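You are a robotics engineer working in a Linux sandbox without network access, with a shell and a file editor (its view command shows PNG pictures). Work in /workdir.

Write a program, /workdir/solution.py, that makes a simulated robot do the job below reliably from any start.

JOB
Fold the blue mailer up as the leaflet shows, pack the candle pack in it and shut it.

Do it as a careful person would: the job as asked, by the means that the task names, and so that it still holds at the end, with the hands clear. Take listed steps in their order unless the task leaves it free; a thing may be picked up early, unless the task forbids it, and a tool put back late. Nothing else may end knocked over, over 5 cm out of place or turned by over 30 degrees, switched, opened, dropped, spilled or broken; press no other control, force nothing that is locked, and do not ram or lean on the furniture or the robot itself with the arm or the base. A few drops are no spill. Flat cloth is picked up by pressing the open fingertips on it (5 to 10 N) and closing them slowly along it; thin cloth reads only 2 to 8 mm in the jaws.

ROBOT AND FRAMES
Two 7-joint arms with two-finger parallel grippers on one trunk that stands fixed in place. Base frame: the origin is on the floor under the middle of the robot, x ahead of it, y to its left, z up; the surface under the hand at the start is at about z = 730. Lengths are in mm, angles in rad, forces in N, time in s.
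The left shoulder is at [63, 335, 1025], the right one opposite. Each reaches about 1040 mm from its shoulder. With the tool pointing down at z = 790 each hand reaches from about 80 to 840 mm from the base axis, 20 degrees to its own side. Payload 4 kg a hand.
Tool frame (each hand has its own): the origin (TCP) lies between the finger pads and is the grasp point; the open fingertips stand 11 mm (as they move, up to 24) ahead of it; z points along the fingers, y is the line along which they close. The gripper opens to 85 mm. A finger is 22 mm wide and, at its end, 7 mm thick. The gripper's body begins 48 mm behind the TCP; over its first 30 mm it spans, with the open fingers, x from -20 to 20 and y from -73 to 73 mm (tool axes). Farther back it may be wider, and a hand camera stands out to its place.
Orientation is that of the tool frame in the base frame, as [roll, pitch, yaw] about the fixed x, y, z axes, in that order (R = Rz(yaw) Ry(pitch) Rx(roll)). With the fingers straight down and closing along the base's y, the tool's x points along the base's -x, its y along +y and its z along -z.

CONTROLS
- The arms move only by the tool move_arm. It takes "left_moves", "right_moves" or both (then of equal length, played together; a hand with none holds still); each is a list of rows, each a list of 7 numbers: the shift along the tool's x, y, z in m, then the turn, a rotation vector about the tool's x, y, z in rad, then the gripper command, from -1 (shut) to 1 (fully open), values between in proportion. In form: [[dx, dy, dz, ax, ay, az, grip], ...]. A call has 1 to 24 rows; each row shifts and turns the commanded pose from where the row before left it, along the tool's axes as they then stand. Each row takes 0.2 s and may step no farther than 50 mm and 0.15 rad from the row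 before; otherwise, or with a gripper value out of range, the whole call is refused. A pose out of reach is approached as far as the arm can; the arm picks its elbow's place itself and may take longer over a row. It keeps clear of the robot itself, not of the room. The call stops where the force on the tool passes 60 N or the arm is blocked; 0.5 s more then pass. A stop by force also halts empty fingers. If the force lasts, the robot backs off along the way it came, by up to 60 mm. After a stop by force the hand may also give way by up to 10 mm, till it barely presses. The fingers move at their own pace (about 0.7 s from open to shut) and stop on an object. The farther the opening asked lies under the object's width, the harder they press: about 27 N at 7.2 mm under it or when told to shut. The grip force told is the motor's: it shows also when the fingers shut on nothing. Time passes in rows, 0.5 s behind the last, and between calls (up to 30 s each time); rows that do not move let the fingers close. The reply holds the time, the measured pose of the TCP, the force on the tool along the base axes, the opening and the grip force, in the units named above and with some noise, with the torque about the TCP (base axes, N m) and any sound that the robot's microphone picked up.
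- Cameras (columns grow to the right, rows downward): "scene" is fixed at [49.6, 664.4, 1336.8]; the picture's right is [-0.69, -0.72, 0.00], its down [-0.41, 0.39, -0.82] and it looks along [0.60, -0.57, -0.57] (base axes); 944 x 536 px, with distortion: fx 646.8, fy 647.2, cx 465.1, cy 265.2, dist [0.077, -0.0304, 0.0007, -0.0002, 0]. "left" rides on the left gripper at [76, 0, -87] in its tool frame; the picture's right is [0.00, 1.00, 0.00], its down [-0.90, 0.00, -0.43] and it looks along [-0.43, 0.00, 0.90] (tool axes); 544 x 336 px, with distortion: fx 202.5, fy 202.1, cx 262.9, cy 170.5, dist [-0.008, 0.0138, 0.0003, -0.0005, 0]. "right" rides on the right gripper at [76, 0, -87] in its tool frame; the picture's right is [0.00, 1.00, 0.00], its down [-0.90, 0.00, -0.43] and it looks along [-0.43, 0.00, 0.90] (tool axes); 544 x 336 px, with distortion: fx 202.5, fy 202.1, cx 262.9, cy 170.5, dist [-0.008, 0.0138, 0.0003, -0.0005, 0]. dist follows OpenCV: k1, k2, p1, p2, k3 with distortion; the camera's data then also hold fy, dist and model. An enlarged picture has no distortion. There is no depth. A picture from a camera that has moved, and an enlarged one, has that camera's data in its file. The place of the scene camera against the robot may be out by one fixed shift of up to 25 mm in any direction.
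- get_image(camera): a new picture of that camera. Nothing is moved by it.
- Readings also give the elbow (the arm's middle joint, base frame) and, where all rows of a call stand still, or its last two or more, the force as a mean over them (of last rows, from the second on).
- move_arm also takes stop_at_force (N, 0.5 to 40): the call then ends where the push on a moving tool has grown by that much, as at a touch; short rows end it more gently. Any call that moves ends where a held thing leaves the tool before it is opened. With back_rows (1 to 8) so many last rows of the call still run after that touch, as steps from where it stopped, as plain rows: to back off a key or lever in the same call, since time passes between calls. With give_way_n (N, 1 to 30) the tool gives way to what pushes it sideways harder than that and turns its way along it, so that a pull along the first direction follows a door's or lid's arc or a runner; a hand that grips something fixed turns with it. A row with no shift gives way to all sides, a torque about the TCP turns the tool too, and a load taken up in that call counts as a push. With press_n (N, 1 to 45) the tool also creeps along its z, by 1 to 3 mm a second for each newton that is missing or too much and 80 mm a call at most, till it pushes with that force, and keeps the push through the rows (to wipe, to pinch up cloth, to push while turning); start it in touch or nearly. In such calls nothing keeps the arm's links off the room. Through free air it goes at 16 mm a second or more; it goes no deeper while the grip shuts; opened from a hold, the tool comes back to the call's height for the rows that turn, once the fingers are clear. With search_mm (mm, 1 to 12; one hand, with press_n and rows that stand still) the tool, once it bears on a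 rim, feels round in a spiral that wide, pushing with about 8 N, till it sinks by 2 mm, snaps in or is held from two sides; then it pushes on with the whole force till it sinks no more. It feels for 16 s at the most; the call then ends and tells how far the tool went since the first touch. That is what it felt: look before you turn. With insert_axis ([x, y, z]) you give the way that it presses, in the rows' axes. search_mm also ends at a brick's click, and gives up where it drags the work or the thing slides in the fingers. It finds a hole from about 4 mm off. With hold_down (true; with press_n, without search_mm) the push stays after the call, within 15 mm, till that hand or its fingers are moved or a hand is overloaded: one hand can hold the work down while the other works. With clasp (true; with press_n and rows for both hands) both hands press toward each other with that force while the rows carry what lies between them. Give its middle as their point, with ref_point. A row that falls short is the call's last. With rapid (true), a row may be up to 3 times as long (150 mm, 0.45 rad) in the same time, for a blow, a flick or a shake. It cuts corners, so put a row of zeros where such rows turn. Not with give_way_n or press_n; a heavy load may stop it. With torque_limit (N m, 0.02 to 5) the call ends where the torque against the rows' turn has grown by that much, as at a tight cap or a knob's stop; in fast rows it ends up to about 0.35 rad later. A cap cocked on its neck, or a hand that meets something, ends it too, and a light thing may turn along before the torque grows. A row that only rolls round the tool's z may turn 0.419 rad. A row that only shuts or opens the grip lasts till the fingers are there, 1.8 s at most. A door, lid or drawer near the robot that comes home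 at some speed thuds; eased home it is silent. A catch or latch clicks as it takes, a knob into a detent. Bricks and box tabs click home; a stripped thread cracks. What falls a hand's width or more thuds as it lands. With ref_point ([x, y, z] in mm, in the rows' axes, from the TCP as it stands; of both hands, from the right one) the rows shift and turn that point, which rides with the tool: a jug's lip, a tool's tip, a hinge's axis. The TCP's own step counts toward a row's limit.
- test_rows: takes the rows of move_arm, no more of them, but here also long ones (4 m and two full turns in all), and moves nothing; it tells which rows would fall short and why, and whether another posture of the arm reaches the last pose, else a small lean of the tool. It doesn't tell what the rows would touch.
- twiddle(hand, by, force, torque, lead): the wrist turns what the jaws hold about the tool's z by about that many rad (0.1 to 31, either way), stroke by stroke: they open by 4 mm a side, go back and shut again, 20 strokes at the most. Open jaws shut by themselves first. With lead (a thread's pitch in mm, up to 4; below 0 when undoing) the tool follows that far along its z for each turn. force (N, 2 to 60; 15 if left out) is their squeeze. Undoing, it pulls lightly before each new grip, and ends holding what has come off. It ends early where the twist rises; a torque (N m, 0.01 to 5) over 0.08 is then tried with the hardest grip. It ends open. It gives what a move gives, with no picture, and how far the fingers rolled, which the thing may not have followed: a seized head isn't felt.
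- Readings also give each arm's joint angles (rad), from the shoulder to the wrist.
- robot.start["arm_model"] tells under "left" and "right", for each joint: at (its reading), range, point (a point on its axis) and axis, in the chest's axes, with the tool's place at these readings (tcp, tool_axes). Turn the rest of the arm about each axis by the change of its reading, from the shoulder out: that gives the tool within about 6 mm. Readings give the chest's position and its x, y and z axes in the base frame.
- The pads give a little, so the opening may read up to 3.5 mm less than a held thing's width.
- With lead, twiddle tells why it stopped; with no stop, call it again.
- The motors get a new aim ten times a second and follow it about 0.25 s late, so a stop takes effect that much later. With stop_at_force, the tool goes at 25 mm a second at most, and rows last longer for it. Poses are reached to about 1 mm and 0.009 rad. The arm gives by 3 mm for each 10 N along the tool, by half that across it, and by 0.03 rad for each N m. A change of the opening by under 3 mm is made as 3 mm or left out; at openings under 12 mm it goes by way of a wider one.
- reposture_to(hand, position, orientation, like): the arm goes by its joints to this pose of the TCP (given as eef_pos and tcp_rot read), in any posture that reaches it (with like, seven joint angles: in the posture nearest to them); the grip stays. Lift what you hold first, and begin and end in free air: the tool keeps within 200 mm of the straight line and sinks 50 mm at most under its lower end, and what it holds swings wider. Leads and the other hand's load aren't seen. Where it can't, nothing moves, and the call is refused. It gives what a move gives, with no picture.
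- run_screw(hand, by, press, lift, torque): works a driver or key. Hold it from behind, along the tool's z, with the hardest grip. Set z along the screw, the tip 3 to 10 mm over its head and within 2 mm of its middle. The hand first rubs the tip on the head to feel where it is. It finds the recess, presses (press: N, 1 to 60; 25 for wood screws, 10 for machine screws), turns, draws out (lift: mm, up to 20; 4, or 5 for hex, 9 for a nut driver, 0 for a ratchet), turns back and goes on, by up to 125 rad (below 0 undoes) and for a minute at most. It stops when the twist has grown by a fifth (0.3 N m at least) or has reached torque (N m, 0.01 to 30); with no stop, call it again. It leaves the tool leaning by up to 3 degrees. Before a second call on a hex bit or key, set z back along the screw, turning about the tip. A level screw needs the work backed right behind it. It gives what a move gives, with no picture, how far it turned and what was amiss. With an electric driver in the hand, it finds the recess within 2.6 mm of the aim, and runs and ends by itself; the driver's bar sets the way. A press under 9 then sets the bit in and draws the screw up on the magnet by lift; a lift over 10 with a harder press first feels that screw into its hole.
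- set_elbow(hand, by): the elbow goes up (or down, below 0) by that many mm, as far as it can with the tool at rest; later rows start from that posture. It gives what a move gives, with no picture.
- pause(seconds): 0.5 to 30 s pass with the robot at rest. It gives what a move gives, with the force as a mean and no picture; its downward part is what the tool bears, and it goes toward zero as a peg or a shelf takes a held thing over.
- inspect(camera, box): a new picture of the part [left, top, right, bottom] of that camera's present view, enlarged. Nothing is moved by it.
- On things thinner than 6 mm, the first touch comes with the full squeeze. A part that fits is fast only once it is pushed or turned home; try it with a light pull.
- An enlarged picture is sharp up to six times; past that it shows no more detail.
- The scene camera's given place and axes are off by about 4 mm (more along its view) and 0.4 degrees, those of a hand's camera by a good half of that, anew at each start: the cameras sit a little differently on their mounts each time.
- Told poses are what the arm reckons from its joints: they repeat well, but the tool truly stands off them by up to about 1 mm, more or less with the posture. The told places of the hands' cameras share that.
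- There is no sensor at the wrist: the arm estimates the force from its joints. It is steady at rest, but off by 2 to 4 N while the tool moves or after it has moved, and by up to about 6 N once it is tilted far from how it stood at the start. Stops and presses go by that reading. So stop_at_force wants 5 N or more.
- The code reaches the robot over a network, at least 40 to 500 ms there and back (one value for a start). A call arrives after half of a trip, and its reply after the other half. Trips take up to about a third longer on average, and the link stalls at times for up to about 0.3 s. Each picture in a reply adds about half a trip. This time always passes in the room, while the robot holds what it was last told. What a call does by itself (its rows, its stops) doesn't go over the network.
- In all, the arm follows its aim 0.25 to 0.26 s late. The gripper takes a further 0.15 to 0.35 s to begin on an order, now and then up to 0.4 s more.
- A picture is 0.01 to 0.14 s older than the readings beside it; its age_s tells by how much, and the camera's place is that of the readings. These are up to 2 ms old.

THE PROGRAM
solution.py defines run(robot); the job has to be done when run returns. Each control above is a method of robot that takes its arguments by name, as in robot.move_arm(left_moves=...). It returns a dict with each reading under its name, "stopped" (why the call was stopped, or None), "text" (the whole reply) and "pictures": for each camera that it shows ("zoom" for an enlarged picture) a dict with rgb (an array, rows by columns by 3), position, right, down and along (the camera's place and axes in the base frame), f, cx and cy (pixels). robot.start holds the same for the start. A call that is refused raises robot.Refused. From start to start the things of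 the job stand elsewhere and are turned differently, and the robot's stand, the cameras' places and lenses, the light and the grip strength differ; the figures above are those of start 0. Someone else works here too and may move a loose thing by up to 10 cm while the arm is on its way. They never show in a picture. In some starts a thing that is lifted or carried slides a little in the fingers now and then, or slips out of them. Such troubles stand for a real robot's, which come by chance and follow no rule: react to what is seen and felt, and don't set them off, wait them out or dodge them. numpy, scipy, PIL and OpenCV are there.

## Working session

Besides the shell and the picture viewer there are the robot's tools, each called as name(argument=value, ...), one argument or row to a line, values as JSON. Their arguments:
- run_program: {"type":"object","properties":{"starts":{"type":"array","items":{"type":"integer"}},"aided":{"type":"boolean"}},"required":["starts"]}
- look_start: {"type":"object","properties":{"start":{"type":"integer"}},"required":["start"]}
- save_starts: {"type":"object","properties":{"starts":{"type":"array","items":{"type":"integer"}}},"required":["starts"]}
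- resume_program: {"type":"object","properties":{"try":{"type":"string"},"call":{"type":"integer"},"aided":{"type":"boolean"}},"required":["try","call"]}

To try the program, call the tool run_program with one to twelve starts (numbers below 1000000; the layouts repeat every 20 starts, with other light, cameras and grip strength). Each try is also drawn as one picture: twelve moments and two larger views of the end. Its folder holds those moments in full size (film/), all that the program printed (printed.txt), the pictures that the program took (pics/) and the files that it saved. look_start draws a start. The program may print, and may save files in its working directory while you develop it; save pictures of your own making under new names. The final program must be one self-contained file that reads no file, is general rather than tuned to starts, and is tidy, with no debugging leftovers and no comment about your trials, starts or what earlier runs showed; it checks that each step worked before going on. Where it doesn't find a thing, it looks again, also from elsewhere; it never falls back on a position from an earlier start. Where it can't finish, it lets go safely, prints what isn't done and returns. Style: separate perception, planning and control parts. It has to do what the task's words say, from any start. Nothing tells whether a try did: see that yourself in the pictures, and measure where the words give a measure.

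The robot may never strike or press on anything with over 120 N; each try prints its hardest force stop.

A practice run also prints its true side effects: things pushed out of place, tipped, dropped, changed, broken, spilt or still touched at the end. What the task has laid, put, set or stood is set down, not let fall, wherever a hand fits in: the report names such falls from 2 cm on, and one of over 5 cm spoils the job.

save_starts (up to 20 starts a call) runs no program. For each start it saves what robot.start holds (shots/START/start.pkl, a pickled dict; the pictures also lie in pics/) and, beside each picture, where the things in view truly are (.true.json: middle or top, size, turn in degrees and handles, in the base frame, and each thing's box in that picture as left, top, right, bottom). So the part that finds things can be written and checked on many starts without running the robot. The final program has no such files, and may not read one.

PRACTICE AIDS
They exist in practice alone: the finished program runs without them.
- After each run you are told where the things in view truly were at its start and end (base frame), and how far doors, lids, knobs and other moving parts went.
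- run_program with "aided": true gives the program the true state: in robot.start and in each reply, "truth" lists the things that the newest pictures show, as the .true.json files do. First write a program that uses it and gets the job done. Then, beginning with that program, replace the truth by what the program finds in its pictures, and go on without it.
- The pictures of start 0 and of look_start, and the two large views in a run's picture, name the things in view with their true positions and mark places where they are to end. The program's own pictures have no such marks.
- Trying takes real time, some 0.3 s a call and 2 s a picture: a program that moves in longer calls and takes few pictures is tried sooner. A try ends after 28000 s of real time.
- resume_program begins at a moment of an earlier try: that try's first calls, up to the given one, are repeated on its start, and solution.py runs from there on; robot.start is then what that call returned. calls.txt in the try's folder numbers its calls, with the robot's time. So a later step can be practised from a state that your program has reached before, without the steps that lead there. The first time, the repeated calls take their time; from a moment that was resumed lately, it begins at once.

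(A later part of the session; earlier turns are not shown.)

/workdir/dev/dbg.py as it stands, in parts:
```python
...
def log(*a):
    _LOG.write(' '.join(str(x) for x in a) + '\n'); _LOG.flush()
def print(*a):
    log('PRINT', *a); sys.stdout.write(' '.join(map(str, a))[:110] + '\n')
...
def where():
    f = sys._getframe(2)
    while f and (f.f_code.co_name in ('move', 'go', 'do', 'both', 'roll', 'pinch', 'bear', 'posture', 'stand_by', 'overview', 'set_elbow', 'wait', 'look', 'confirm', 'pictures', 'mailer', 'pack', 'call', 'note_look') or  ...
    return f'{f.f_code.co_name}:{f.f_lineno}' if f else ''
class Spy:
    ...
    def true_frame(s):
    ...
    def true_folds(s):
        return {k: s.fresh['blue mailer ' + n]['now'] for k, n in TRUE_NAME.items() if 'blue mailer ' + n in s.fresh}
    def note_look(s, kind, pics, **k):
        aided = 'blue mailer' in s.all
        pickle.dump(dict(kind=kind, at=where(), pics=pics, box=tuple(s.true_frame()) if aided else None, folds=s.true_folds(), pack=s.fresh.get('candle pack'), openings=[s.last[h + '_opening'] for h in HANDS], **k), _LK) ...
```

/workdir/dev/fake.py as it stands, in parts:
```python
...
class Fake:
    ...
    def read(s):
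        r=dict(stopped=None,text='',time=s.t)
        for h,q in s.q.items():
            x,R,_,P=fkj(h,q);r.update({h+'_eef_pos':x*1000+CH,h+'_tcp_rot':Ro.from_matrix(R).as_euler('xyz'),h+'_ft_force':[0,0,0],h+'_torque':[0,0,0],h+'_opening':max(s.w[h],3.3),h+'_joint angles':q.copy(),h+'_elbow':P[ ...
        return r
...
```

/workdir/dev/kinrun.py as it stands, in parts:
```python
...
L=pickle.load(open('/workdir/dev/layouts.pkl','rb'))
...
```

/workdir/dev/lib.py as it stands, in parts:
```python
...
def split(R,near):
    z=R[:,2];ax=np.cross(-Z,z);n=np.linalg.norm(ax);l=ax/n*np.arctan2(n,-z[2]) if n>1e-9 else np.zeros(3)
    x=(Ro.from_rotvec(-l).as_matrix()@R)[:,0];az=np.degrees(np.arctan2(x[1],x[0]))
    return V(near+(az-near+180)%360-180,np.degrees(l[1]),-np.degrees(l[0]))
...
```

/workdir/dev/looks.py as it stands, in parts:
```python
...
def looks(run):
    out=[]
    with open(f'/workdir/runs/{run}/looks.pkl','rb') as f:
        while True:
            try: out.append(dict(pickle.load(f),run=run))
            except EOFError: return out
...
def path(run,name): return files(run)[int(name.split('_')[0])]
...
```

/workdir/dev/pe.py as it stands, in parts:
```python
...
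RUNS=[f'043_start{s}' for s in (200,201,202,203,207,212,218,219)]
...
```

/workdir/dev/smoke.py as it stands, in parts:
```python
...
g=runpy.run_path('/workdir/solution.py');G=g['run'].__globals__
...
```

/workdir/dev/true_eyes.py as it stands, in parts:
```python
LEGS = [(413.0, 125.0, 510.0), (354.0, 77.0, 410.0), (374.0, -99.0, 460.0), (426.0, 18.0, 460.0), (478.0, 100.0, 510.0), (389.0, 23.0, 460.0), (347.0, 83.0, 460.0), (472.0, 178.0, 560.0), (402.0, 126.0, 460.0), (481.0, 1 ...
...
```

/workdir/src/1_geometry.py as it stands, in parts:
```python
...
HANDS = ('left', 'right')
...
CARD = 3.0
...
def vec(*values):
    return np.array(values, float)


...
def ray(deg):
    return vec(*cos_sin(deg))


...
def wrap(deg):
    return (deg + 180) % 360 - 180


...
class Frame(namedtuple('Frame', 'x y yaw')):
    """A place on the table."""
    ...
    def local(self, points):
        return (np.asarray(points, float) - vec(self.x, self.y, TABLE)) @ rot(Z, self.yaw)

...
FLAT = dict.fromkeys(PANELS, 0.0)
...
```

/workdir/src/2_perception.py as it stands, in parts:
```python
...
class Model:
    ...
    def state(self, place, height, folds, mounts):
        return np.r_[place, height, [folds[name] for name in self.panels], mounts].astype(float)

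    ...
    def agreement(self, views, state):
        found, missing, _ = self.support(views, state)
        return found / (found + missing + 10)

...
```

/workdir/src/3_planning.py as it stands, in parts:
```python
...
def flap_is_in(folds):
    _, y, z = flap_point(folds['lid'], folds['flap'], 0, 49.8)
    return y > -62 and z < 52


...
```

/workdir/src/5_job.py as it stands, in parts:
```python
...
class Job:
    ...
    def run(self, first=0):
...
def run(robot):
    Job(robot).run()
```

```bash
cd /workdir/dev && for f in mk.sh dbg.py true_eyes.py kinrun.py fake.py scan.py smoke.py; do echo "=== $f"; cat $f; done
```

```text
=== mk.sh
#!/bin/bash
# usage: mk.sh true|spy|final ["python statements before j.run"] [first step]
cd /workdir
if [ $1 = final ]; then cat src/*.py > solution.py; else
cat src/*.py dev/dbg.py dev/$1_eyes.py > solution.py
printf '\n\ndef run(robot):\n    spy = Spy(robot, %s); j = spy.job = Job(spy)\n    %s\n    try: j.run(%s)\n    except Exception: log(traceback.format_exc()); raise\n' "${4:-0}" "${2:-pass}" "${3:-0}" >> solution.py; fi
python3 -c "import solution"; rm -rf log.txt calls.pkl looks.pkl __pycache__; date
=== dbg.py


# ================================================================ development only
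np.set_printoptions(precision=1, suppress=True, linewidth=160)
import pickle, sys, traceback
_LOG = open('log.txt', 'w'); _PK = open('calls.pkl', 'wb'); _LK = open('looks.pkl', 'wb')
def log(*a):
    _LOG.write(' '.join(str(x) for x in a) + '\n'); _LOG.flush()
def print(*a):
    log('PRINT', *a); sys.stdout.write(' '.join(map(str, a))[:110] + '\n')
TRUE_NAME = {'front': 'front wall', 'back': 'back wall', 'lid': 'lid', 'flap': 'tuck flap'}
for _s in HANDS: TRUE_NAME.update({f'{_s} {a}': f'{_s} {b}' for a, b in (('front ear',) * 2, ('back ear',) * 2, ('wing', 'lid wing'), ('outer', 'outer wall'), ('top', 'wall top'), ('inner', 'inner wall'))})
def where():
    f = sys._getframe(2)
    while f and (f.f_code.co_name in ('move', 'go', 'do', 'both', 'roll', 'pinch', 'bear', 'posture', 'stand_by', 'overview', 'set_elbow', 'wait', 'look', 'confirm', 'pictures', 'mailer', 'pack', 'call', 'note_look') or f.f_code.co_name[0] == '<'): f = f.f_back
    return f'{f.f_code.co_name}:{f.f_lineno}' if f else ''
class Spy:
    """wraps the robot: counts calls, logs poses and truth"""
    def __init__(s, robot, n=0):
        s._r = robot; s.start = robot.start; s.Refused = robot.Refused; s.n = n; s.T = {}; s.all = {}; s.job = None; s.fresh = {}
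        s.last = robot.start; s.note(robot.start)
    def note(s, r):
        out = []
        for t in r.get('truth', []):
            s.all[t['name']] = t; s.fresh[t['name']] = t
            if ('mailer' in t['name'] or 'candle' in t['name']) and 'inside' not in t['name']:
                k = ''.join(w[0] if t['name'] != 'blue mailer lid' else w for w in t['name'].replace('blue mailer ', '').split())
                if 'now' in t:
                    v = round(t['now'])
                    if s.T.get(k, 0) != v: out.append(f'{k}={v}')
                else:
                    f = s.job.box if s.job else Frame(0, 0, 0)
                    v = (*t['centre'], t['yaw'], t['tilt'])
                    if s.T.get(k) != v: out.append(f"{k}=({','.join(str(round(x)) for x in f.local(t['centre']))}|{wrap(t['yaw'] - f.yaw):.0f},{t['tilt']:.0f})")
                s.T[k] = v
        return '-> ' + ' '.join(sorted(out)) if out else ''
    def __getattr__(s, name):
        fn = getattr(s._r, name)
        def call(**kw):
            try: r = fn(**kw)
            except s.Refused as e: log('REFUSED', name, e); raise
            s.n += 1
            if name == 'test_rows': return r
            pickle.dump((name, kw, {k: v for k, v in r.items() if k != 'pictures'}), _PK); _PK.flush()
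            s.last = {**s.last, **r}; ms = []; f = s.job.box; g = lambda v: ','.join('%.0f' % x for x in v)
            for h in HANDS:
                if h + '_moves' in kw or kw.get('hand') == h:
                    R = Rotation.from_euler('xyz', r[h + '_tcp_rot']).as_matrix(); w = min(max(r[h + '_opening'], 0), 85)
                    m = vec(SIGN[h], 1, 1)
                    ms.append(f"{h[0].upper()}({g(m * f.local(np.array(r[h + '_eef_pos']) + R[:, 2] * tip_ahead(w)))}) F({g(m * (np.array(r[h + '_ft_force']) @ rot(Z, f.yaw)))})" + (f' w{w:.1f}' if w > .4 else '') + ' q[' + g([*np.degrees(r[h + '_joint angles']), r[h + '_elbow'][2]]) + ']')
            extra = [l[:200] for l in r['text'].split('\n') if not l.startswith(('time', 'left_', 'right_', 'chest', 'left joints', 'right joints'))] if name not in ('get_image', 'inspect') else []
            n = s.note(r)
            if name not in ('get_image', 'inspect') or n: log(f'[{s.n}] {where()} {name[:4] if name != "move_arm" else ""} t={r.get("time", 0):.0f}', *ms, *extra, n)
            return r
        return call
    def true_frame(s):
        M = {'back wall': (0, 56.5), 'front wall': (0, -56.5), 'left outer wall': (-95.6, 0), 'right outer wall': (95.6, 0)}
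        T = s.fresh; flat = lambda n: abs(s.all.get('blue mailer ' + n, {}).get('now', 99)) < 2
        for n, k in (('left', -1), ('right', 1)):
            if flat(n + ' outer wall'): M.update({n + ' wall top': (k * 151, 0), n + ' inner wall': (k * 157.6, 0)})
            if flat('front wall'): M[n + ' front ear'] = (k * 92.4, -84.8)
            if flat('back wall'): M.update({n + ' back ear': (k * 92.4, 84.8), n + ' lid wing': (k * 84.6, 164.8), 'lid': (0, 111.6), 'tuck flap': (0, 221.2)})
        b = T.get('blue mailer') or s.all['blue mailer']; A = [(0, 0)]; B = [b['centre'][:2]]
        for n, p in M.items():
            if 'blue mailer ' + n in T: A.append(p); B.append(T['blue mailer ' + n]['pivot'][:2])
        A = np.array(A, float); B = np.array(B, float); a = A - A.mean(0); c = B - B.mean(0)
        th = np.degrees(np.arctan2((a[:, 0] * c[:, 1] - a[:, 1] * c[:, 0]).sum(), (a * c).sum())) if len(A) > 2 else b['yaw']
        return Frame(*(B.mean(0) - rot(Z, th)[:2, :2] @ A.mean(0)), th)
    def true_folds(s):
        return {k: s.fresh['blue mailer ' + n]['now'] for k, n in TRUE_NAME.items() if 'blue mailer ' + n in s.fresh}
    def note_look(s, kind, pics, **k):
        aided = 'blue mailer' in s.all
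        pickle.dump(dict(kind=kind, at=where(), pics=pics, box=tuple(s.true_frame()) if aided else None, folds=s.true_folds(), pack=s.fresh.get('candle pack'), openings=[s.last[h + '_opening'] for h in HANDS], **k), _LK); _LK.flush()
=== true_eyes.py

LEGS = [(413.0, 125.0, 510.0), (354.0, 77.0, 410.0), (374.0, -99.0, 460.0), (426.0, 18.0, 460.0), (478.0, 100.0, 510.0), (389.0, 23.0, 460.0), (347.0, 83.0, 460.0), (472.0, 178.0, 560.0), (402.0, 126.0, 460.0), (481.0, 173.0, 510.0), (415.0, 37.0, 510.0), (432.0, 143.0, 510.0), (456.0, 127.0, 510.0), (381.0, 143.0, 460.0), (345.0, 44.0, 410.0), (474.0, 124.0, 560.0), (391.0, 165.0, 460.0), (427.0, 119.0, 460.0), (355.0, 127.0, 410.0), (505.0, 204.0, 510.0)]
class Eyes:
    def __init__(s, robot): s.r = robot; s.names = []
    def pictures(s):
        s.r.fresh = {}; s.names = []
        for c in ('left', 'right', 'scene'):
            s.r.get_image(camera=c); s.names.append(f'{s.r.n:03d}_{c}')
        return list(s.names)
    def blank(s):
        s.r.note_look('blank', s.pictures()); return s.r.true_frame()
    def calibrate(s, pictures, blank):
        s.r.note_look('calibrate', pictures); return s.r.true_frame()
    def table_span(s, pictures, box):
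        x = min(LEGS, key=lambda l: np.hypot(l[0] - box.x, l[1] - box.y))[2]; return x - 212, x + 242
    def pack(s, pictures, bottom=0):
        s.r.note_look('pack', pictures, bottom=bottom); t = s.r.all['candle pack']; return Frame(*t['centre'][:2], t['yaw'])
    def mailer(s, box, folds):
        s.r.note_look('mailer', s.pictures(), expected=(tuple(box), dict(folds))); new = s.r.true_frame()
        log('   look', where(), np.array(new), box.local((new.x, new.y, 0))[:2], round(new.yaw - box.yaw, 1))
        return new, {**folds, **s.r.true_folds()}
=== kinrun.py
"""runs the job on the kinematic fake for the 20 layouts"""
import sys,types,glob,inspect; sys.path.insert(0,'/workdir/dev')
from fake import *
import fake
np.set_printoptions(precision=0,suppress=True,linewidth=170)
L=pickle.load(open('/workdir/dev/layouts.pkl','rb'))
def load():
    g={};src=''.join(open(f).read() for f in sorted(glob.glob('/workdir/src/*.py')));open('/tmp/all.py','w').write(src);exec(compile(src,'/tmp/all.py','exec'),g);return g
def set_elbow(s,hand,by):
    q=s.q[hand];x,R,J,P=fkj(hand,q);goal=P[3][2]+by/1000
    for i in range(150):
        _,_,J,P=fkj(hand,q);n=np.linalg.svd(J)[2][-1];d=(fkj(hand,q+1e-3*n)[3][3][2]-P[3][2])*1e3;e=goal-P[3][2]
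        if abs(e)<.002 or abs(d)<.02: break
        q=step(hand,q+n*np.clip(e/d,-.08,.08),x,R,np.ones(7),it=2)
    s.q[hand]=q;s.t+=2;s.post=getattr(s,'post',[])+[np.r_[np.degrees(q[:6]),np.degrees(q[6])-s.az,by]];return s.read()
Fake.set_elbow=set_elbow
_rp=Fake.reposture_to
def reposture_to(s,**k):
    s.az=np.degrees(k['like'][6])+60;return _rp(s,**k)
Fake.reposture_to=reposture_to
_mv=Fake.move_arm
def move_arm(s,**k):
    fr=([f for f in inspect.stack(0) if f.filename=="/tmp/all.py" and f.function not in('move','go','do','both','roll','pinch','bear','run','posture','stand_by','overview')] or inspect.stack(0))[0]
    s.tag=f'{fr.function}:{fr.lineno}';r=_mv(s,**k);r['text']='click';return r
Fake.move_arm=move_arm
def make(g,n):
    F=g['Frame'];m,p,leg=L[n]
    class Eyes:
        def __init__(s,r): pass
        def blank(s): return F(*m)
        def pictures(s): return []
        def calibrate(s,*a): return F(*m)
        def table_span(s,*a): return leg[0]-212,leg[0]+242
        def pack(s,pics,z=0): return F(*p) if z==0 else j.box
        def mailer(s,box,folds,*a): return box,folds
    g['Eyes']=Eyes;f=Fake(n);f.leg=leg;j=g['Job'](f);j.require=lambda *a:None;j.arms.bear=lambda *a:None
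    return f,j
def faults(f):
    out={}
    for tag,h,T,gap in f.rec:
        sg=1 if h=='left' else -1;m=np.abs(T).max(0)
        for k,v in (('q6-',5-T[:,5].min()),('q6+',m[5]-110),('q5',m[4]-140),('q7',m[6]-165),('q4+',m[3]-140),('q4-',22-T[:,3].min()),('q2',m[1]-112),('elz',870-T[:,9].min()),('elhi',T[:,9].max()-(1290 if h=='left' else 1500)),('leg',35-T[:,14].min()),('leaf',25-T[:,15].min()),('elzR',(980-T[:,9].min())*(h=='right')),('ely',40-(sg*T[:,8]).min()),('miss',m[10]-1),('gap',100-gap)):
            if v>0: out[tag,h[0],k]=max(out.get((tag,h[0],k),0),v)
    return out
if __name__=='__main__':
    import collections
    g=load();A=collections.defaultdict(list)
    for n in map(int,sys.argv[1:]) if sys.argv[1:] else range(20):
        f,j=make(g,n);j.run();print(n,'t=%.0f'%f.t,'calls',len(f.rec),end=' ')
        for k,v in faults(f).items(): A[k].append(f'{n}:{v:.0f}')
    for k,v in sorted(A.items(),key=lambda t:int(t[0][0].split(':')[1])): print(*k,' '.join(v))
=== fake.py
"""kinematic stand-in for the robot"""
import sys; sys.path.insert(0,'/workdir/dev')
from ctl import *
from scipy.optimize import least_squares
CH=np.array([0,0,1025.])
def segdist(a,b,c,d):
    p=a+(b-a)*np.linspace(0,1,8)[:,None];q=c+(d-c)*np.linspace(0,1,8)[:,None];return np.linalg.norm(p[:,None]-q,axis=2).min()
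class Fake:
    class Refused(Exception): pass
    def __init__(s,start=0):
        st=pickle.load(open(f'/workdir/shots/{start}/start.pkl','rb'));s.q={h:np.array(st[h+'_joint angles']) for h in('left','right')};s.w={'left':85,'right':85}
        s.t=0;s.tag='';s.job=None;s.rec=[];s.start=dict(st,**s.read());s.trace=[]
    def read(s):
        r=dict(stopped=None,text='',time=s.t)
        for h,q in s.q.items():
            x,R,_,P=fkj(h,q);r.update({h+'_eef_pos':x*1000+CH,h+'_tcp_rot':Ro.from_matrix(R).as_euler('xyz'),h+'_ft_force':[0,0,0],h+'_torque':[0,0,0],h+'_opening':max(s.w[h],3.3),h+'_joint angles':q.copy(),h+'_elbow':P[3]*1000+CH})
        return r
    def move_arm(s,left_moves=None,right_moves=None,**k):
        M={h:m for h,m in(('left',left_moves),('right',right_moves)) if m};n=len(next(iter(M.values())));T={h:[] for h in M};gap=1e9
        for i in range(n):
            for h,m in M.items():
                r=np.array(m[i]);assert np.linalg.norm(r[:3])<=.0501 and (np.linalg.norm(r[3:6])<=.1501 or np.linalg.norm(r[3:5])<1e-6),r
                x,R,_,_=fkj(h,s.q[h]);want=x+R@r[:3];s.q[h]=play(h,s.q[h],[r]);s.w[h]=(r[6]+1)*42.5;x,_,_,P=fkj(h,s.q[h]);T[h].append(np.r_[np.degrees(s.q[h]),P[3]*1000+CH,1000*np.linalg.norm(x-want),P[5]*1000+CH,*s.room(h)])
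            A=[np.vstack([P[[1,3,5]],x-.1*R[:,2]]) for x,R,_,P in(fkj(h,s.q[h]) for h in('left','right'))]
            gap=min(gap,1000*min(segdist(*A[0][i:i+2],*A[1][j:j+2]) for i in range(3) for j in range(3)))
        s.t+=.2*n+.6
        for h in M: s.rec.append((s.tag,h,np.array(T[h]),gap))
        return s.read()
    def room(s,h):
        x,R,_,P=fkj(h,s.q[h]);x=x*1000+CH;P=P*1000+CH;lx,ly=s.leg;w=s.w[h]/2
        B=[(P[3]+(P[5]-P[3])*k,48) for k in np.linspace(0,1,5)]+[(x-R[:,2]*d,46) for d in(110,160,210,260)]+[(x+R@v,r) for v,r in(((0,w+10,-45),22),((0,-w-10,-45),22),((0,w,15),10),((0,-w,15),10),((80,30,-95),22),((80,-30,-95),22))]
        C=np.array([b[0] for b in B]);r=np.array([b[1] for b in B])
        leg=(np.linalg.norm(C-np.clip(C,(lx-6,ly-6,730),(lx+141,ly+6,861)),axis=1)-r).min()
        t=np.clip((C[:,0]-lx-242)*.454+(C[:,2]-730)*.891,0,304);leaf=(np.hypot(C[:,0]-lx-242-t*.454,C[:,2]-730-t*.891)*np.sign(lx+242+t*.454-C[:,0]+1e3*(t==304))-r).min()
        return leg,leaf
    def pause(s,seconds): s.t+=seconds;return s.read()
    def reposture_to(s,hand,position,orientation,like):
        like=np.array(like);R=Ro.from_euler('xyz',orientation).as_matrix();p=(np.array(position)-CH)/1000
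        def f(q):
            x,B,_,_=fkj(hand,q);return np.r_[1000*(x-p),300*logrot(B@R.T),.5*(q-like)]
        s.q[hand]=least_squares(f,like).x;s.t+=8;return s.read()
def report(f,every=False):
    for tag,h,T,gap in f.rec:
        sg=1 if h=='left' else -1;m=np.abs(T).max(0);why=[]
        if T[:,5].min()<8: why.append('q6min %.0f'%T[:,5].min())
        if m[5]>108: why.append('q6 %.0f'%m[5])
        if m[4]>140: why.append('q5 %.0f'%m[4])
        if m[6]>160: why.append('q7 %.0f'%m[6])
        if m[3]>138: why.append('q4 %.0f'%m[3])
        if T[:,3].min()<25: why.append('q4min %.0f'%T[:,3].min())
        if m[1]>110: why.append('q2 %.0f'%m[1])
        if T[:,9].min()<900: why.append('elbow z %.0f'%T[:,9].min())
        if (sg*T[:,8]).min()<60: why.append('elbow y %.0f'%(sg*T[:,8]).min())
        if m[10]>1: why.append('miss %.0f'%m[10])
        if gap<105: why.append('gap %.0f'%gap)
        if why or every: print(f'  {tag:12s}{h[0]}',T[-1,:7].round().astype(int),*why)
=== scan.py
import sys; sys.path.insert(0,'/workdir/dev')
from kinrun import *
import collections, multiprocessing as mp, io, contextlib
def one(n):
    g={};exec(compile(open('/tmp/all.py').read(),'/tmp/all.py','exec'),g)
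    f,j=make(g,n)
    with contextlib.redirect_stdout(io.StringIO()): j.run()
    return n,faults(f),f.t,f.post
if __name__=='__main__':
    load(); N=list(map(int,sys.argv[1:])) or range(20)
    with mp.Pool(2) as p: R=p.map(one,N)
    A=collections.defaultdict(list)
    for n,F,t,_ in R:
        for k,v in F.items(): A[k].append(f'{n}:{v:.0f}')
    for k,v in sorted(A.items(),key=lambda t:int(t[0][0].split(':')[1])): print(*k,' '.join(v))
    print('t',R[0][2]);Q=np.vstack([r[3] for r in R]);print('postures',len(Q)/len(R),np.median(Q,0),Q.min(0),Q.max(0))
=== smoke.py
"""runs solution.py (a dev build) on the kinematic fake, to catch slips of the pen"""
import sys,os,runpy; sys.path.insert(0,'/workdir/dev')
from kinrun import *
os.chdir('/tmp'); n=4
real=[r for name,kw,r in calls('041_start4')+calls('042_start200') if name=='get_image']
f=Fake(n);f.leg=L[n][2];st=pickle.load(open('/workdir/shots/4/start.pkl','rb'))
truth=[t for r in real for t in r['truth']]
Fake.get_image=lambda s,camera:dict({k:v for k,v in real[-1].items()},truth=truth,pictures={camera:st['pictures'][camera]})
g=runpy.run_path('/workdir/solution.py');G=g['run'].__globals__
G['Job'].require=staticmethod(lambda *a:None);G['Arms'].bear=lambda *a:None
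g['run'](f);print(open('/tmp/log.txt').read()[-600:])
```

```bash
cd /workdir/dev && for f in ctl.py looks.py pe.py p6.py p7.py moves.py last.sh; do echo "=== $f"; cat $f; done; ls ../runs | tail -20; df -h /workdir | tail -1
```

```text
=== ctl.py
"""model of the arm's own inverse kinematics"""
import numpy as np, pickle, sys
sys.path.insert(0,'/workdir/dev')
import kin
from scipy.spatial.transform import Rotation as Ro
def rod(a,t):
    K=np.array([[0,-a[2],a[1]],[a[2],0,-a[0]],[-a[1],a[0],0]]);return np.eye(3)+np.sin(t)*K+(1-np.cos(t))*K@K
MM={h:dict(p=np.array(m['point'])/1000,a=np.array(m['axis'])/np.linalg.norm(m['axis'],axis=1)[:,None],at=np.array(m['at']),tcp=np.array(m['tcp'])/1000,R=np.array(m['tool_axes']).T,rng=np.array(m['range'])) for h,m in kin.M.items() if h in('left','right')}
def fkj(h,q):
    m=MM[h];R=np.eye(3);t=np.zeros(3);P=[];A=[]
    for i in range(7):
        p=m['p'][i];Ri=rod(m['a'][i],q[i]-m['at'][i]);P.append(R@p+t);A.append(R@m['a'][i]);t=t+R@(p-Ri@p);R=R@Ri
    x=R@m['tcp']+t;P=np.array(P);A=np.array(A)
    return x,R@m['R'],np.vstack([np.cross(A,x-P).T,A.T]),P
def logrot(R):
    v=np.array([R[2,1]-R[1,2],R[0,2]-R[2,0],R[1,0]-R[0,1]])/2;s=np.linalg.norm(v);return v*(np.arctan2(s,(np.trace(R)-1)/2)/s if s>1e-9 else 1)
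def step(h,q,x,R,W,rest=None,k=0,it=3):
    for i in range(it):
        a,B,J,_=fkj(h,q);e=np.r_[x-a,logrot(R@B.T)]
        Jp=(W[:,None]*J.T)@np.linalg.inv((J*W)@J.T+1e-6*np.eye(6));q=q+Jp@e
        if i==0 and k: q=q+(np.eye(7)-Jp@J)@(k*(rest-q))
    return q
def play(h,q,rows,W=np.ones(7),rest=None,k=0,sub=2):
    x,R,_,_=fkj(h,q)
    for r in rows:
        r=np.array(r);x1=x+R@r[:3]
        for s in range(1,sub+1): q=step(h,q,x+(x1-x)*s/sub,R@Ro.from_rotvec(r[3:6]*s/sub).as_matrix(),W,rest,k,2)
        x=x1;R=R@Ro.from_rotvec(r[3:6]).as_matrix()
    return q
def calls(run):
    f=open(f'/workdir/runs/{run}/calls.pkl','rb');out=[]
    while 1:
        try: out.append(pickle.load(f))
        except EOFError: return out
=== looks.py
"""offline access to the recorded looks"""
import pickle, json, glob, os, functools, numpy as np, cv2
def looks(run):
    out=[]
    with open(f'/workdir/runs/{run}/looks.pkl','rb') as f:
        while True:
            try: out.append(dict(pickle.load(f),run=run))
            except EOFError: return out
@functools.lru_cache(None)
def files(run):
    n=[int(l.split()[0]) for l in open(f'/workdir/runs/{run}/calls.txt') if 'get_image' in l or 'inspect' in l]
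    f=[p[:-4] for p in sorted(glob.glob(f'/workdir/runs/{run}/pics/*.png'),key=lambda p:int(os.path.basename(p).split('_')[0])) if '/000_' not in p]
    return dict(zip(n,f))
def path(run,name): return files(run)[int(name.split('_')[0])]
def picture(run,name):
    p=path(run,name);assert p.split('_')[-1]==name.split('_')[-1],(p,name)
    d=json.load(open(p+'.json'));d['rgb']=cv2.imread(p+'.png')[...,::-1].copy();return d
def sheet(out,ims,cols=3,w=544):
    ims=[cv2.resize(i,(w,w*336//544),interpolation=cv2.INTER_AREA if i.shape[1]>w else cv2.INTER_CUBIC) for i in ims];ims+=[ims[0]*0]*(-len(ims)%cols)
    cv2.imwrite(out,np.vstack([np.hstack(ims[i:i+cols]) for i in range(0,len(ims),cols)])[...,::-1],[1,90])
=== pe.py
"""offline perception bench"""
import sys,os,time; os.environ['OMP_NUM_THREADS']='1'; os.environ['OPENBLAS_NUM_THREADS']='1'
sys.path.insert(0,'/workdir/dev')
from looks import *
exec(compile(''.join(open(f).read() for f in sorted(glob.glob('/workdir/src/*.py'))),'all','exec'))
cv2.setNumThreads(1)
np.set_printoptions(precision=1,suppress=True,linewidth=180)
RUNS=[f'043_start{s}' for s in (200,201,202,203,207,212,218,219)]
def views(l): return [View(n.split('_')[1],picture(l['run'],n)) for n in l['pics'] if 'scene' not in n]
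def draw(M,v,state,k=1,reach=3):
    im=cv2.resize(np.uint8(np.clip(v.rgb,0,255)),None,fx=k,fy=k,interpolation=cv2.INTER_CUBIC);e=M.edges(v,state)
    if not len(e.index): return im
    m,c=M.measure(v,e,reach)
    for p,n,s,l,d,cl in zip(e.pixel,e.normal,e.shift,e.line,m,c):
        q=(p+n*s+.5)*k-.5
        cv2.circle(im,tuple(np.int32(q*16)),12*k//2+8,((0,255,255) if l else (0,255,0)) if abs(d)<1.2 else (255,160,0) if np.isfinite(d) else (255,0,255) if cl else (160,160,160),-1,cv2.LINE_AA,4)
    return im
=== p6.py
"""whole Eyes on recorded looks; argv[1]: plain | move | chain"""
from pe import *
import multiprocessing as mp
exec(open('/workdir/dev/true_eyes.py').read().split('class')[0])
mode=sys.argv[1];sh=lambda n:''.join(w[0] for w in n.split()) if ' ' in n else n
class Fit:
    pass
def one(run):
    L=looks(run);E=Eyes(None);out=[];rng=np.random.default_rng(int(run[-3:]));last={}
    f0=Model.support
    def fit(*a,**k): r=f0(*a,**k);c=r[:,0];last['q']=c[0]/(c[0]+c[1]+(10 if a[0].colour=='blue' else c[2]+1e-9));last['n']=last.get('n',0)+1;return r
    Model.support=fit
    for i,l in enumerate(L):
        V=views(l);T=Frame(*l['box']);t=time.process_time();F={};last['n']=0
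        try:
            if l['kind']=='blank': got=blank=E.blank(V)
            elif l['kind']=='calibrate':
                E.calibrate(V,blank);x=min(LEGS,key=lambda l:np.hypot(l[0]-T.x,l[1]-T.y))[2];a,b=E.table_span(V,blank)
                out.append(('span',run[-3:],i,vec(a-x+212,b-x-242,0),last['q'],{},0,0));continue
            elif l['kind']=='pack':
                if mode not in('plain','pack') or not l['pack']: continue
                got,ok=E.pack(V[-1],l['bottom'])
                if not got: raise Failed
                T=Frame(*l['pack']['centre'][:2],l['pack']['yaw']);got=got._replace(yaw=T.yaw+(got.yaw-T.yaw+90)%180-90)
            else:
                if mode=='pack': continue
                box,folds=Frame(*l['expected'][0]),dict(l['expected'][1])
                if mode=='move':
                    if rng.random()<.6: continue
                    box=Frame(*(np.array(box)+np.r_[ray(rng.uniform(0,360))*rng.uniform(8,100),rng.uniform(-25,25)]))
                if mode=='fold':
                    c=[n for n in l['folds'] if n in SWINGS and 'top' not in n and 'inner' not in n];n=c[rng.integers(len(c))];folds[n]+=rng.uniform(20,70)*(1 if folds[n]<45 else -1)
                got,seen=E.mailer(V,box,folds);F={n:seen[n]-v for n,v in l['folds'].items()}
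            e=np.r_[T.local((got.x,got.y,0))[:2],wrap(got.yaw-T.yaw)]
        except Failed as x: e=np.full(3,999.)
        out.append((l['kind'][0]+' '+l['at'],run[-3:],i,e,last['q'],F,time.process_time()-t,last['n']))
    Model.support=f0
    return out
if __name__=='__main__':
    with mp.Pool(2) as p: R=sum(p.map(one,sys.argv[2:] or RUNS,1),[])
    pickle.dump(R,open('/tmp/R6.pkl','wb'))
    for at in dict.fromkeys(r[0] for r in R):
        Q=[r for r in R if r[0]==at];bad=[r for r in Q if np.abs(r[3]).max()>(4 if at!='span' else 20)];G=[r for r in Q if not any(r is b for b in bad)] or Q;E=np.array([r[3] for r in G]);F={}
        for r in G:
            for n,v in r[5].items():
                if abs(v)>max(7,abs(F.get(n,(0,))[0])): F[n]=v,f'{r[1]},{r[2]}'
        print(f'{at:20s}',len(Q),'max',np.abs(E).max(0),'q %.2f'%min(r[4] for r in G),'t %.1f'%max(r[6] for r in Q),' '.join(f"{sh(n)}{v:+.0f}@{w}" for n,(v,w) in F.items()),*[f'BAD {r[1]},{r[2]}{r[3].round()}q{r[4]:.2f}' for r in bad[:4]],len(bad) if len(bad)>4 else '')
=== p7.py
from pe import *
E=Eyes(None);ims=[]
for a in sys.argv[1:]:
    run,i=a.split(',');l=looks('043_start'+run)[int(i)];v=views(l)[-1];t=l['pack']
    s=E.candles.state((*t['centre'][:2],t['yaw']),t['centre'][2]-730+18,dict.fromkeys(E.candles.panels,-90)|{'base':0},np.zeros(12))
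    c=v.project(np.array([t['centre']],float),s)[0].astype(int);x,y=np.clip(c-(136,84),0,(272,168))
    ims+=[draw(E.candles,v,s,2)[2*y:2*y+336,2*x:2*x+544],np.uint8(np.dstack([v.kind['yellow']*127+127]*3))[y:y+168,x:x+272]]
sheet('/tmp/a.jpg',ims,4,420)
=== moves.py
"""jumps of the blank or the pack between calls"""
import sys; sys.path.insert(0,'/workdir/dev')
from ctl import *
import re
for run in sys.argv[1:]:
    last={};W={int(m.group(1)):m.group(2) for m in re.finditer(r'^\[(\d+)\] (\S+)',open(f'/workdir/runs/{run}/log.txt').read(),re.M)}
    for n,(name,kw,r) in enumerate(calls(run),1):
        for t in r.get('truth',[]):
            if t['name'] in('blue mailer','candle pack'):
                v=np.r_[t['centre'],t['yaw']];p=last.get(t['name'],(v,0));d=v-p[0];d[3]=(d[3]+180)%360-180;last[t['name']]=v,n
                if np.linalg.norm(d[:3])>9 and not re.match('slide_b|put_p|take_p|crease_f',W.get(n,'')): print(run,n,'after',p[1],W.get(n),t['name'],d.round(),r.get('time'))
=== last.sh
#!/bin/bash
# usage: last.sh [n runs]
i=0; rm -f /tmp/last*.jpg
for d in $(ls -d /workdir/runs/* | tail -${1:-1}); do
echo $d $(date +%T); cat $d/log.txt 2>/dev/null | sed "${Q:-s/ q\[[^]]*\]//g}" | grep -v "inspect t= $" | grep -v "${2:-ZZZZ}"; cat $d/printed.txt | tail -20
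python3 - $d $i <<'P'
import sys,glob
from PIL import Image,ImageDraw
d=sys.argv[1];fs=[f for f in sorted(glob.glob(d+'/pics/*.png')) if '/000_' not in f]
if fs:
    fs=fs[-12:];c=2 if len(fs)<=4 else 3;w=1500//c;h=int(w*.6)
    im=Image.new('RGB',(c*w,h*((len(fs)+c-1)//c)))
    for i,f in enumerate(fs):
        a=Image.open(f);k=min(w/a.width,h/a.height);a=a.resize((int(a.width*k),int(a.height*k)),3)
        ImageDraw.Draw(a).text((4,4),f.split('/')[-1],fill=(255,255,0));im.paste(a,((i%c)*w,(i//c)*h))
    im.save(f'/tmp/last{sys.argv[2]}.jpg',quality=88)
P
i=$((i+1)); done
040_start4
041_start4
042_start200
042_start201
042_start202
042_start203
042_start207
042_start208
042_start212
042_start214
042_start218
042_start219
043_start200
043_start201
043_start202
043_start203
043_start207
043_start212
043_start218
043_start219
/dev/vda        252G  2.5G   79G   4% /
```

```bash
cd /workdir/dev && cat > spy_eyes.py <<'EOF'

import time
_short = lambda n: ''.join(w[0] for w in n.split()) if ' ' in n else n
class Eyes(Eyes):
    def views(s, hands=HANDS):
        s.robot.fresh = {}; views = []
        for h in hands:
            views += super().views([h]); views[-1].name = f'{s.robot.n:03d}_{h}'
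        return views
    def mailer(s, views, box, folds, doubtful=()):
        r = s.robot; t = time.process_time()
        r.note_look('mailer', [v.name for v in views], expected=(box and tuple(box), dict(folds)), doubtful=doubtful, mounts=s.mounts)
        try: new, seen = super().mailer(views, box, folds, doubtful)
        except Failed: log('   look FAILED', where()); raise
        q = s.card.agreement(views, s.card.state(new, CARD / 2, seen, s.mounts)); err = ''
        if 'blue mailer' in r.all:
            T = r.true_frame(); err = f'err{np.r_[T.local((new.x, new.y, 0))[:2], wrap(new.yaw - T.yaw)]} ' + ' '.join(f'{_short(n)}{seen[n]:.0f}/{v:.0f}' for n, v in r.true_folds().items() if abs(seen[n] - v) > 7)
        log('   look', where(), np.array(new), 'moved', box and np.r_[box.local((new.x, new.y, 0))[:2], wrap(new.yaw - box.yaw)], f'q{q:.2f} {time.process_time() - t:.1f}s', *(f'{_short(n)}={seen[n]:.0f}' for n in doubtful), err)
        return new, seen
    def calibrate(s, views, blank):
        s.robot.note_look('calibrate', [v.name for v in views]); super().calibrate(views, blank); log('   mounts', s.mounts)
    def table_span(s, views, box):
        span = super().table_span(views, box); log('   span', np.array(span)); return span
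    def pack(s, view, bottom=0):
        r = s.robot; r.note_look('pack', [view.name], bottom=bottom, mounts=s.mounts); got, clear = super().pack(view, bottom); t = r.all.get('candle pack')
        log('   pack', where(), got and np.array(got), 'clear' if clear else 'UNCLEAR', got and t and f"err{vec(got.x - t['centre'][0], got.y - t['centre'][1], (got.yaw - t['yaw'] + 90) % 180 - 90)}")
        return got, clear
EOF
python3 - <<'EOF'
import re
p='/workdir/dev/dbg.py';s=open(p).read()
s=s.replace("'pictures', 'mailer', 'pack', 'call', 'note_look')","'views', 'mailer', 'pack', 'call', 'note_look', 'see_pack')")
open(p,'w').write(s)
p='/workdir/dev/kinrun.py';s=open(p).read()
a=s.index("    class Eyes:");b=s.index("    g['Eyes']=Eyes")
s=s[:a]+'''    class Eyes:
        def __init__(s,r): s.inside=False
        def views(s,hands=(0,1)): return list(hands)
        def calibrate(s,*a): pass
        def table_span(s,*a): return leg[0]-212,leg[0]+242
        def pack(s,view,z=0): return (F(*p) if z==0 else j.box),True
        def mailer(s,views,box,folds,*a): return box or F(*m),folds
'''+s[b:]
open(p,'w').write(s)
p='/workdir/dev/smoke.py';s=open(p).read()
s=s.replace("G['Job'].require=","""E=G['Eyes'];_m=E.mailer;_p=E.pack;B=E.__mro__[-2];m,p,leg=L[n]
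def mailer(s,views,box,folds,doubtful=()): return box or G['Frame'](*m),folds
B.mailer=mailer;B.calibrate=lambda *a:None;B.table_span=lambda *a:(leg[0]-212,leg[0]+242)
B.pack=lambda s,v,z=0:(G['Frame'](*p) if z==0 else s.job.box,True)
_i=G['Job'].__init__
def init(s,r): _i(s,r);s.eyes.job=s
G['Job'].__init__=init
G['Job'].require=""")
s=s.replace("print(open('/tmp/log.txt').read()[-600:])","os.path.exists('/tmp/log.txt') and print(open('/tmp/log.txt').read()[-400:])")
open(p,'w').write(s)
EOF
cd /workdir && dev/mk.sh spy && time python3 dev/smoke.py && time python3 dev/scan.py
```

```text
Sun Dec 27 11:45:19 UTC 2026
The mailer is folded, packed and shut.
9,21|-5,0) cp=(3,-6,21|0,0) cp=(99,81,18|159,0) fw=0 fw=91 lfe=0 lfe=90 lid=-5 lid=91 liw=0 liw=88 llw=0 llw=89 low=0 low=90 lwt=0 lwt=92 riw=0 riw=92 rlw=0 rlw=89 rwt=0 rwt=88
   look shut_lid:1281 [545.  10. -90.] moved [0. 0. 0.] q0.03 0.0s lid=90 flap=90 err[ 93.7  52.7 -10.7] front90/0 flap90/76 lfe90/-0 lbe90/0 lo90/-0 lt90/0 li90/0 rt90/0 ri90/0
PRINT The mailer is folded, packed and shut.

survey:1023 l elhi 1:11 2:12 6:13 14:25
survey:1023 l q6+ 19:1
slide_blank:1039 l q6+ 3:4
slide_blank:1043 l q6+ 19:1
take_ear:1053 l leaf 18:13
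take_ear:1055 l leaf 1:2 14:2 18:13
take_ear:1056 l leaf 1:2 14:2 18:13
take_ear:1062 r elzR 5:2
raise_back:1074 l leaf 18:1
turn_ears:1123 r elzR 1:2 8:8 9:5 11:11 12:2 16:2 18:13 19:18
turn_ears:1123 l leaf 1:18 14:1
turn_ears:1123 l q6+ 8:0
turn_ears:1123 r leaf 14:1
turn_ears:1124 r leg 0:10 2:0 7:8
turn_ears:1124 r elzR 0:5 1:4 3:3 4:3 6:2 7:6 8:10 9:11 11:12 12:8 13:6 15:5 16:9 17:4 18:14 19:19
turn_ears:1124 l leaf 1:6
crease_side:1159 r leg 0:2
crease_side:1160 r leg 0:6 2:5
straighten_back:1182 l q4- 2:1
tuck_side:1191 r leg 0:0
bring_pack:1228 r leg 2:20 8:14 12:3 13:15
bring_pack:1233 r leg 2:20 8:14 12:3 13:15
bring_pack:1233 r leaf 14:6
crease_flap:1257 r q5 0:24 1:25 2:25 3:25 4:25 5:26 6:25 7:20 8:23 9:20 10:25 11:22 12:23 13:22 14:25 15:24 16:20 17:24 18:23 19:20
crease_flap:1259 r q5 0:13 1:15 2:14 3:15 4:14 5:15 6:15 7:10 8:13 9:10 10:14 11:12 12:13 13:12 14:14 15:13 16:11 17:14 18:12 19:10
enter_wings:1301 l q4+ 7:3 9:3 11:0 13:0 16:3 18:1 19:3
meet_flap:1309 l q4+ 7:3 9:2 11:0 13:0 16:2 18:1 19:3
enter_flap:1318 r leg 0:5 7:5 12:4
enter_flap:1318 r leaf 1:10 14:10 18:10
enter_flap:1321 r leaf 1:10 14:10 18:10
t 502.39999999999975
postures 20.0 [ -44.   70. -102.   98.   51.   82.  -43.   29.] [ -79.   60. -118.   32.   34.   30. -174. -168.] [  8.  85. -57. 131.  91. 111.  41. 174.]
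real	0m8.921s
user	0m8.644s
sys	0m0.584s

real	0m49.539s
user	1m36.869s
sys	0m0.534s
```

```bash
cd /workdir/dev && cat > p6.py <<'EOF'
"""whole Eyes on recorded looks; argv[1]: plain | pack | move | fold"""
from pe import *
import multiprocessing as mp
exec(open('/workdir/dev/true_eyes.py').read().split('class')[0])
mode=sys.argv[1];sh=lambda n:''.join(w[0] for w in n.split()) if ' ' in n else n
GROUPS=[('back','left back ear','right back ear'),('front',),('left back ear','left front ear'),('right back ear','right front ear'),('left outer','left inner'),('right outer','right inner'),('lid','flap')]
def one(run):
    L=looks(run);E=Eyes(None);out=[];rng=np.random.default_rng(int(run[-3:]))
    for i,l in enumerate(L):
        V=views(l);T=Frame(*l['box']);t=time.process_time();F={};q=0
        try:
            if l['kind']=='calibrate':
                E.calibrate(V,got);x=min(LEGS,key=lambda l:np.hypot(l[0]-T.x,l[1]-T.y))[2];a,b=E.table_span(V,got)
                out.append(('span',run[-3:],i,vec(a-x+212,b-x-242,0),1,{},0));continue
            elif l['kind']=='pack':
                if mode not in('plain','pack') or not l['pack']: continue
                got,q=E.pack(V[-1],l['bottom'])
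                if not got: raise Failed
                T=Frame(*l['pack']['centre'][:2],l['pack']['yaw']);got=got._replace(yaw=T.yaw+(got.yaw-T.yaw+90)%180-90)
            else:
                box,folds=l.get('expected',(None,FLAT));box=box and Frame(*box);folds=dict(folds);doubt=l.get('doubtful',())
                if box and mode=='pack': continue
                if box and mode=='move':
                    if rng.random()<.6: continue
                    box=Frame(*(np.array(box)+np.r_[ray(rng.uniform(0,360))*rng.uniform(8,100),rng.uniform(-25,25)]))
                if box and mode=='fold':
                    if rng.random()<.5: continue
                    doubt=GROUPS[rng.integers(len(GROUPS))];n=doubt[rng.integers(len(doubt))];folds[n]+=rng.uniform(20,70)*(1 if folds[n]<45 else -1)
                got,seen=E.mailer(V,box,folds,doubt);F={n:seen[n]-v for n,v in l['folds'].items()};q=E.card.agreement(V,E.card.state(got,1.5,seen,E.mounts))
            e=np.r_[T.local((got.x,got.y,0))[:2],wrap(got.yaw-T.yaw)]
        except Failed as x: e=np.full(3,999.)
        out.append((l['kind'][0]+' '+l['at'],run[-3:],i,e,q,F,time.process_time()-t))
    return out
if __name__=='__main__':
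    with mp.Pool(2) as p: R=sum(p.map(one,sys.argv[2:] or RUNS,1),[])
    pickle.dump(R,open('/tmp/R6.pkl','wb'))
    for at in dict.fromkeys(r[0] for r in R):
        Q=[r for r in R if r[0]==at];bad=[r for r in Q if np.abs(r[3]).max()>(4 if at!='span' else 20)];G=[r for r in Q if not any(r is b for b in bad)] or Q;E=np.array([r[3] for r in G]);F={}
        for r in G:
            for n,v in r[5].items():
                if abs(v)>max(9,abs(F.get(n,(0,))[0])): F[n]=v,f'{r[1]},{r[2]}'
        print(f'{at:20s}',len(Q),'max',np.abs(E).max(0),'q %.2f'%min(r[4] for r in G),'t %.1f'%max(r[6] for r in Q),' '.join(f"{sh(n)}{v:+.0f}@{w}" for n,(v,w) in F.items()),*[f'BAD {r[1]},{r[2]}{r[3].round()}q{r[4]:.2f}' for r in bad[:4]],len(bad) if len(bad)>4 else '')
EOF
time python3 p6.py plain
```

```text
b blank:1005         8 max [3.8 2.8 0.2] q 0.77 t 2.6  
span                 8 max [2.5 4.5 0. ] q 1.00 t 0.0  
p survey:644         8 max [2.6 0.8 0.7] q 0.00 t 0.1  BAD 212,2[ 44. -48.  86.]q0.00 
m slide_blank:648    8 max [0.7 0.4 0.2] q 0.93 t 0.3  
p slide_blank:649    8 max [2.2 0.7 0.9] q 1.00 t 0.1  BAD 212,4[ 37. -49.  78.]q0.00 
m take_ear:676       8 max [0.7 0.6 0.2] q 0.83 t 0.3  
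m take_ear:678       8 max [0.8 0.6 0.2] q 0.81 t 0.3  
m slide_blank:660    8 max [0.6 0.6 0.2] q 0.77 t 0.3  
m take_ear:669       8 max [0.7 0.6 0.1] q 0.80 t 0.3  
m raise_back:701     8 max [0.7 0.7 0.2] q 0.79 t 0.3  
m raise_front:708    10 max [0.5 0.7 0.1] q 0.65 t 0.8  
m raise_front:712    10 max [1.4 0.8 0.1] q 0.56 t 0.7 front-39@212,14 
m raise_front:716    10 max [0.9 0.8 0.3] q 0.55 t 0.2  
m turn_ears:736      36 max [1.6 1.3 0.3] q 0.76 t 0.3  
m turn_ears:744      15 max [1.6 1.4 0.4] q 0.81 t 0.2  
m hold_front:606     26 max [1.7 1.7 0.3] q 0.76 t 0.3  
m hold_front:608     26 max [1.5 1.7 0.3] q 0.77 t 0.3  
m roll_side:751      14 max [1.4 1.9 0.5] q 0.70 t 0.3  
m roll_side:758      14 max [1.8 2.1 0.6] q 0.67 t 0.3 lt+9@202,22 li-11@219,22 
m roll_side:763      14 max [2.5 1.9 0.4] q 0.64 t 0.3  
m put_pack:818       7 max [0.8 1.1 0.3] q 0.81 t 0.3  
p take_pack:841      7 max [1.8 0.7 1. ] q 0.00 t 0.1  BAD 202,30[-0. -5.  3.]q0.00 BAD 203,33[-54.  51. -84.]q0.00 BAD 212,33[  3. -15.   8.]q0.00 
p take_pack:846      7 max [2.2 1.  0.7] q 1.00 t 0.1  
m put_pack:825       7 max [1.7 2.  0.6] q 0.73 t 0.3  
p put_pack:826       7 max [0.9 1.2 0.4] q 1.00 t 0.1  
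m put_pack:832       7 max [0.9 1.4 0.3] q 0.79 t 0.3  
p put_pack:833       7 max [16.7  0.8  0.5] q 1.00 t 0.1  BAD 200,35[17.  0. -0.]q1.00 BAD 202,35[11. -0. -0.]q1.00 BAD 203,38[14. -1. -0.]q1.00 BAD 207,36[-13.  -0.  -0.]q1.00 7
m crease_flap:859    7 max [1.8 1.  0.4] q 0.74 t 0.2  
m shut_lid:876       10 max [0.6 0.6 0.5] q 0.80 t 0.3 lid+20@207,44 
m enter_wings:890    7 max [0.5 0.7 0.4] q 0.64 t 0.2  
m enter_flap:909     7 max [1.5 1.2 0.3] q 0.80 t 0.3  
m shut_lid:883       7 max [0.9 1.4 0.4] q 0.91 t 0.3 flap+31@207,43 
m regrip_front:624   2 max [0.4 0.9 0.2] q 0.83 t 0.2  
real	0m59.702s
user	1m48.004s
sys	0m0.682s
```

```bash
cd /workdir/dev && time python3 p6.py fold
```

```text
b blank:1005         8 max [3.8 2.8 0.2] q 0.77 t 2.7  
span                 8 max [2.5 4.5 0. ] q 1.00 t 0.0  
m slide_blank:648    6 max [0.6 0.4 0.2] q 0.93 t 1.5  
m take_ear:678       4 max [0.9 0.4 0.1] q 0.81 t 0.8 ri+61@207,6 
m turn_ears:736      17 max [1.6 1.4 0.2] q 0.77 t 1.2 ri+48@200,18 lo+29@201,14 lfe+34@212,16 
m hold_front:606     17 max [1.7 1.7 0.3] q 0.77 t 1.5 ri+35@218,27 
m turn_ears:744      7 max [1.  1.4 0.2] q 0.76 t 1.2 lid+20@201,15 lo+45@202,15 
m roll_side:763      8 max [2.5 1.9 0.4] q 0.65 t 1.6 li-44@200,28 ro-30@212,31 
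m roll_side:751      6 max [1.5 2.  0.5] q 0.78 t 1.5  
m put_pack:825       5 max [1.7 2.3 0.6] q 0.70 t 0.8 ro-87@218,35 rbe-52@219,32 
m put_pack:832       5 max [0.8 1.1 0.1] q 0.74 t 1.0 lo-17@202,34 
m hold_front:608     7 max [1.4 1.7 0.3] q 0.74 t 1.0 li+20@218,28 
m crease_flap:859    5 max [1.9 1.  0.4] q 0.77 t 1.1 li-55@212,41 
m shut_lid:876       6 max [0.8 0.7 0.5] q 0.78 t 0.9  
m enter_wings:890    5 max [0.4 0.7 0.3] q 0.65 t 0.9 li+14@212,43 
m enter_flap:909     3 max [1.5 1.5 0.2] q 0.88 t 0.9  
m shut_lid:883       1 max [1.2 0.6 0.1] q 0.92 t 1.4  
m take_ear:676       4 max [0.4 0.2 0.2] q 0.84 t 1.0  
m slide_blank:660    3 max [0.6 0.4 0.1] q 0.78 t 1.0 ri+15@203,7 
m take_ear:669       7 max [0.7 0.6 0.1] q 0.82 t 1.1  
m raise_front:708    4 max [0.5 0.4 0.1] q 0.82 t 1.0  
m raise_back:701     3 max [0.6 0.4 0.1] q 0.81 t 0.9  
m raise_front:712    5 max [1.1 0.5 0.1] q 0.56 t 2.3 front-39@203,14 
m raise_front:716    1 max [0.7 0.2 0. ] q 0.61 t 0.5 rbe+57@203,12 
m roll_side:758      7 max [1.8 2.2 0.4] q 0.56 t 2.2 lbe-58@207,28 li-37@219,27 
m regrip_front:624   2 max [0.4 1.  0.3] q 0.76 t 0.9 rfe-100@207,22 
m put_pack:818       1 max [0.7 0.3 0. ] q 0.87 t 0.8  
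real	1m24.814s
user	2m35.608s
sys	0m0.619s
```

```bash
cd /workdir/dev && cat > p8.py <<'EOF'
from pe import *
E=Eyes(None)
for run in RUNS:
    L=looks(run);E.mounts=np.zeros(12);E.calibrate(views(L[1]),Frame(*L[0]['box']))
    for i,l in enumerate(L):
        if l['at'].startswith('shut_lid') and l['kind']=='mailer':
            box,folds=l['expected'];V=views(l)
            got,seen=E.mailer(V,Frame(*box),folds,('lid','flap'))
            print(run[-3:],i,l['at'],'exp',vec(folds['lid'],folds['flap']),'true',l['folds'].get('lid'),l['folds'].get('flap'),'seen',vec(seen['lid'],seen['flap']),flap_is_in(seen),'q%.2f'%E.card.agreement(V,E.card.state(got,1.5,seen,E.mounts)))
EOF
python3 p8.py
```

```text
200 39 shut_lid:876 exp [ 1. 30.] true None 27.2 seen [ 0.  27.3] False q0.85
200 42 shut_lid:883 exp [90. 90.] true 91.4 88.1 seen [87. 90.] True q0.94
202 39 shut_lid:876 exp [ 0.8 30. ] true None 27.4 seen [ 0.  27.7] False q0.82
202 42 shut_lid:883 exp [90. 90.] true 91.4 88.1 seen [87. 90.] True q0.96
203 42 shut_lid:876 exp [ 0.7 30. ] true None 27.0 seen [ 0. 27.] False q0.84
203 45 shut_lid:883 exp [90. 90.] true 91.0 88.5 seen [87. 90.] True q0.95
207 40 shut_lid:876 exp [ 0.7 30. ] true None 27.6 seen [ 0.  27.9] False q0.87
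207 43 shut_lid:883 exp [90. 90.] true None 58.6 seen [88.9 29.4] False q0.78
207 44 shut_lid:876 exp [90.  58.6] true 60.5 58.6 seen [78.  51.4] False q0.83
207 45 shut_lid:876 exp [60.5 58.6] true 60.5 58.6 seen [59.2 60.9] False q0.92
207 46 shut_lid:876 exp [60.5 58.6] true 60.5 58.6 seen [59.7 60.8] False q0.93
212 42 shut_lid:876 exp [ 0.9 30. ] true None 27.3 seen [ 0.  27.1] False q0.85
212 45 shut_lid:883 exp [90. 90.] true 91.4 None seen [87. 90.] True q0.96
218 42 shut_lid:876 exp [ 0.8 30. ] true None 27.2 seen [ 0.  26.9] False q0.78
218 45 shut_lid:883 exp [90. 90.] true 91.5 None seen [84. 90.] True q0.95
219 40 shut_lid:876 exp [ 0.6 30. ] true None 26.3 seen [ 0.  26.8] False q0.89
219 43 shut_lid:883 exp [90. 90.] true 91.3 88.2 seen [87. 90.] True q0.96
```

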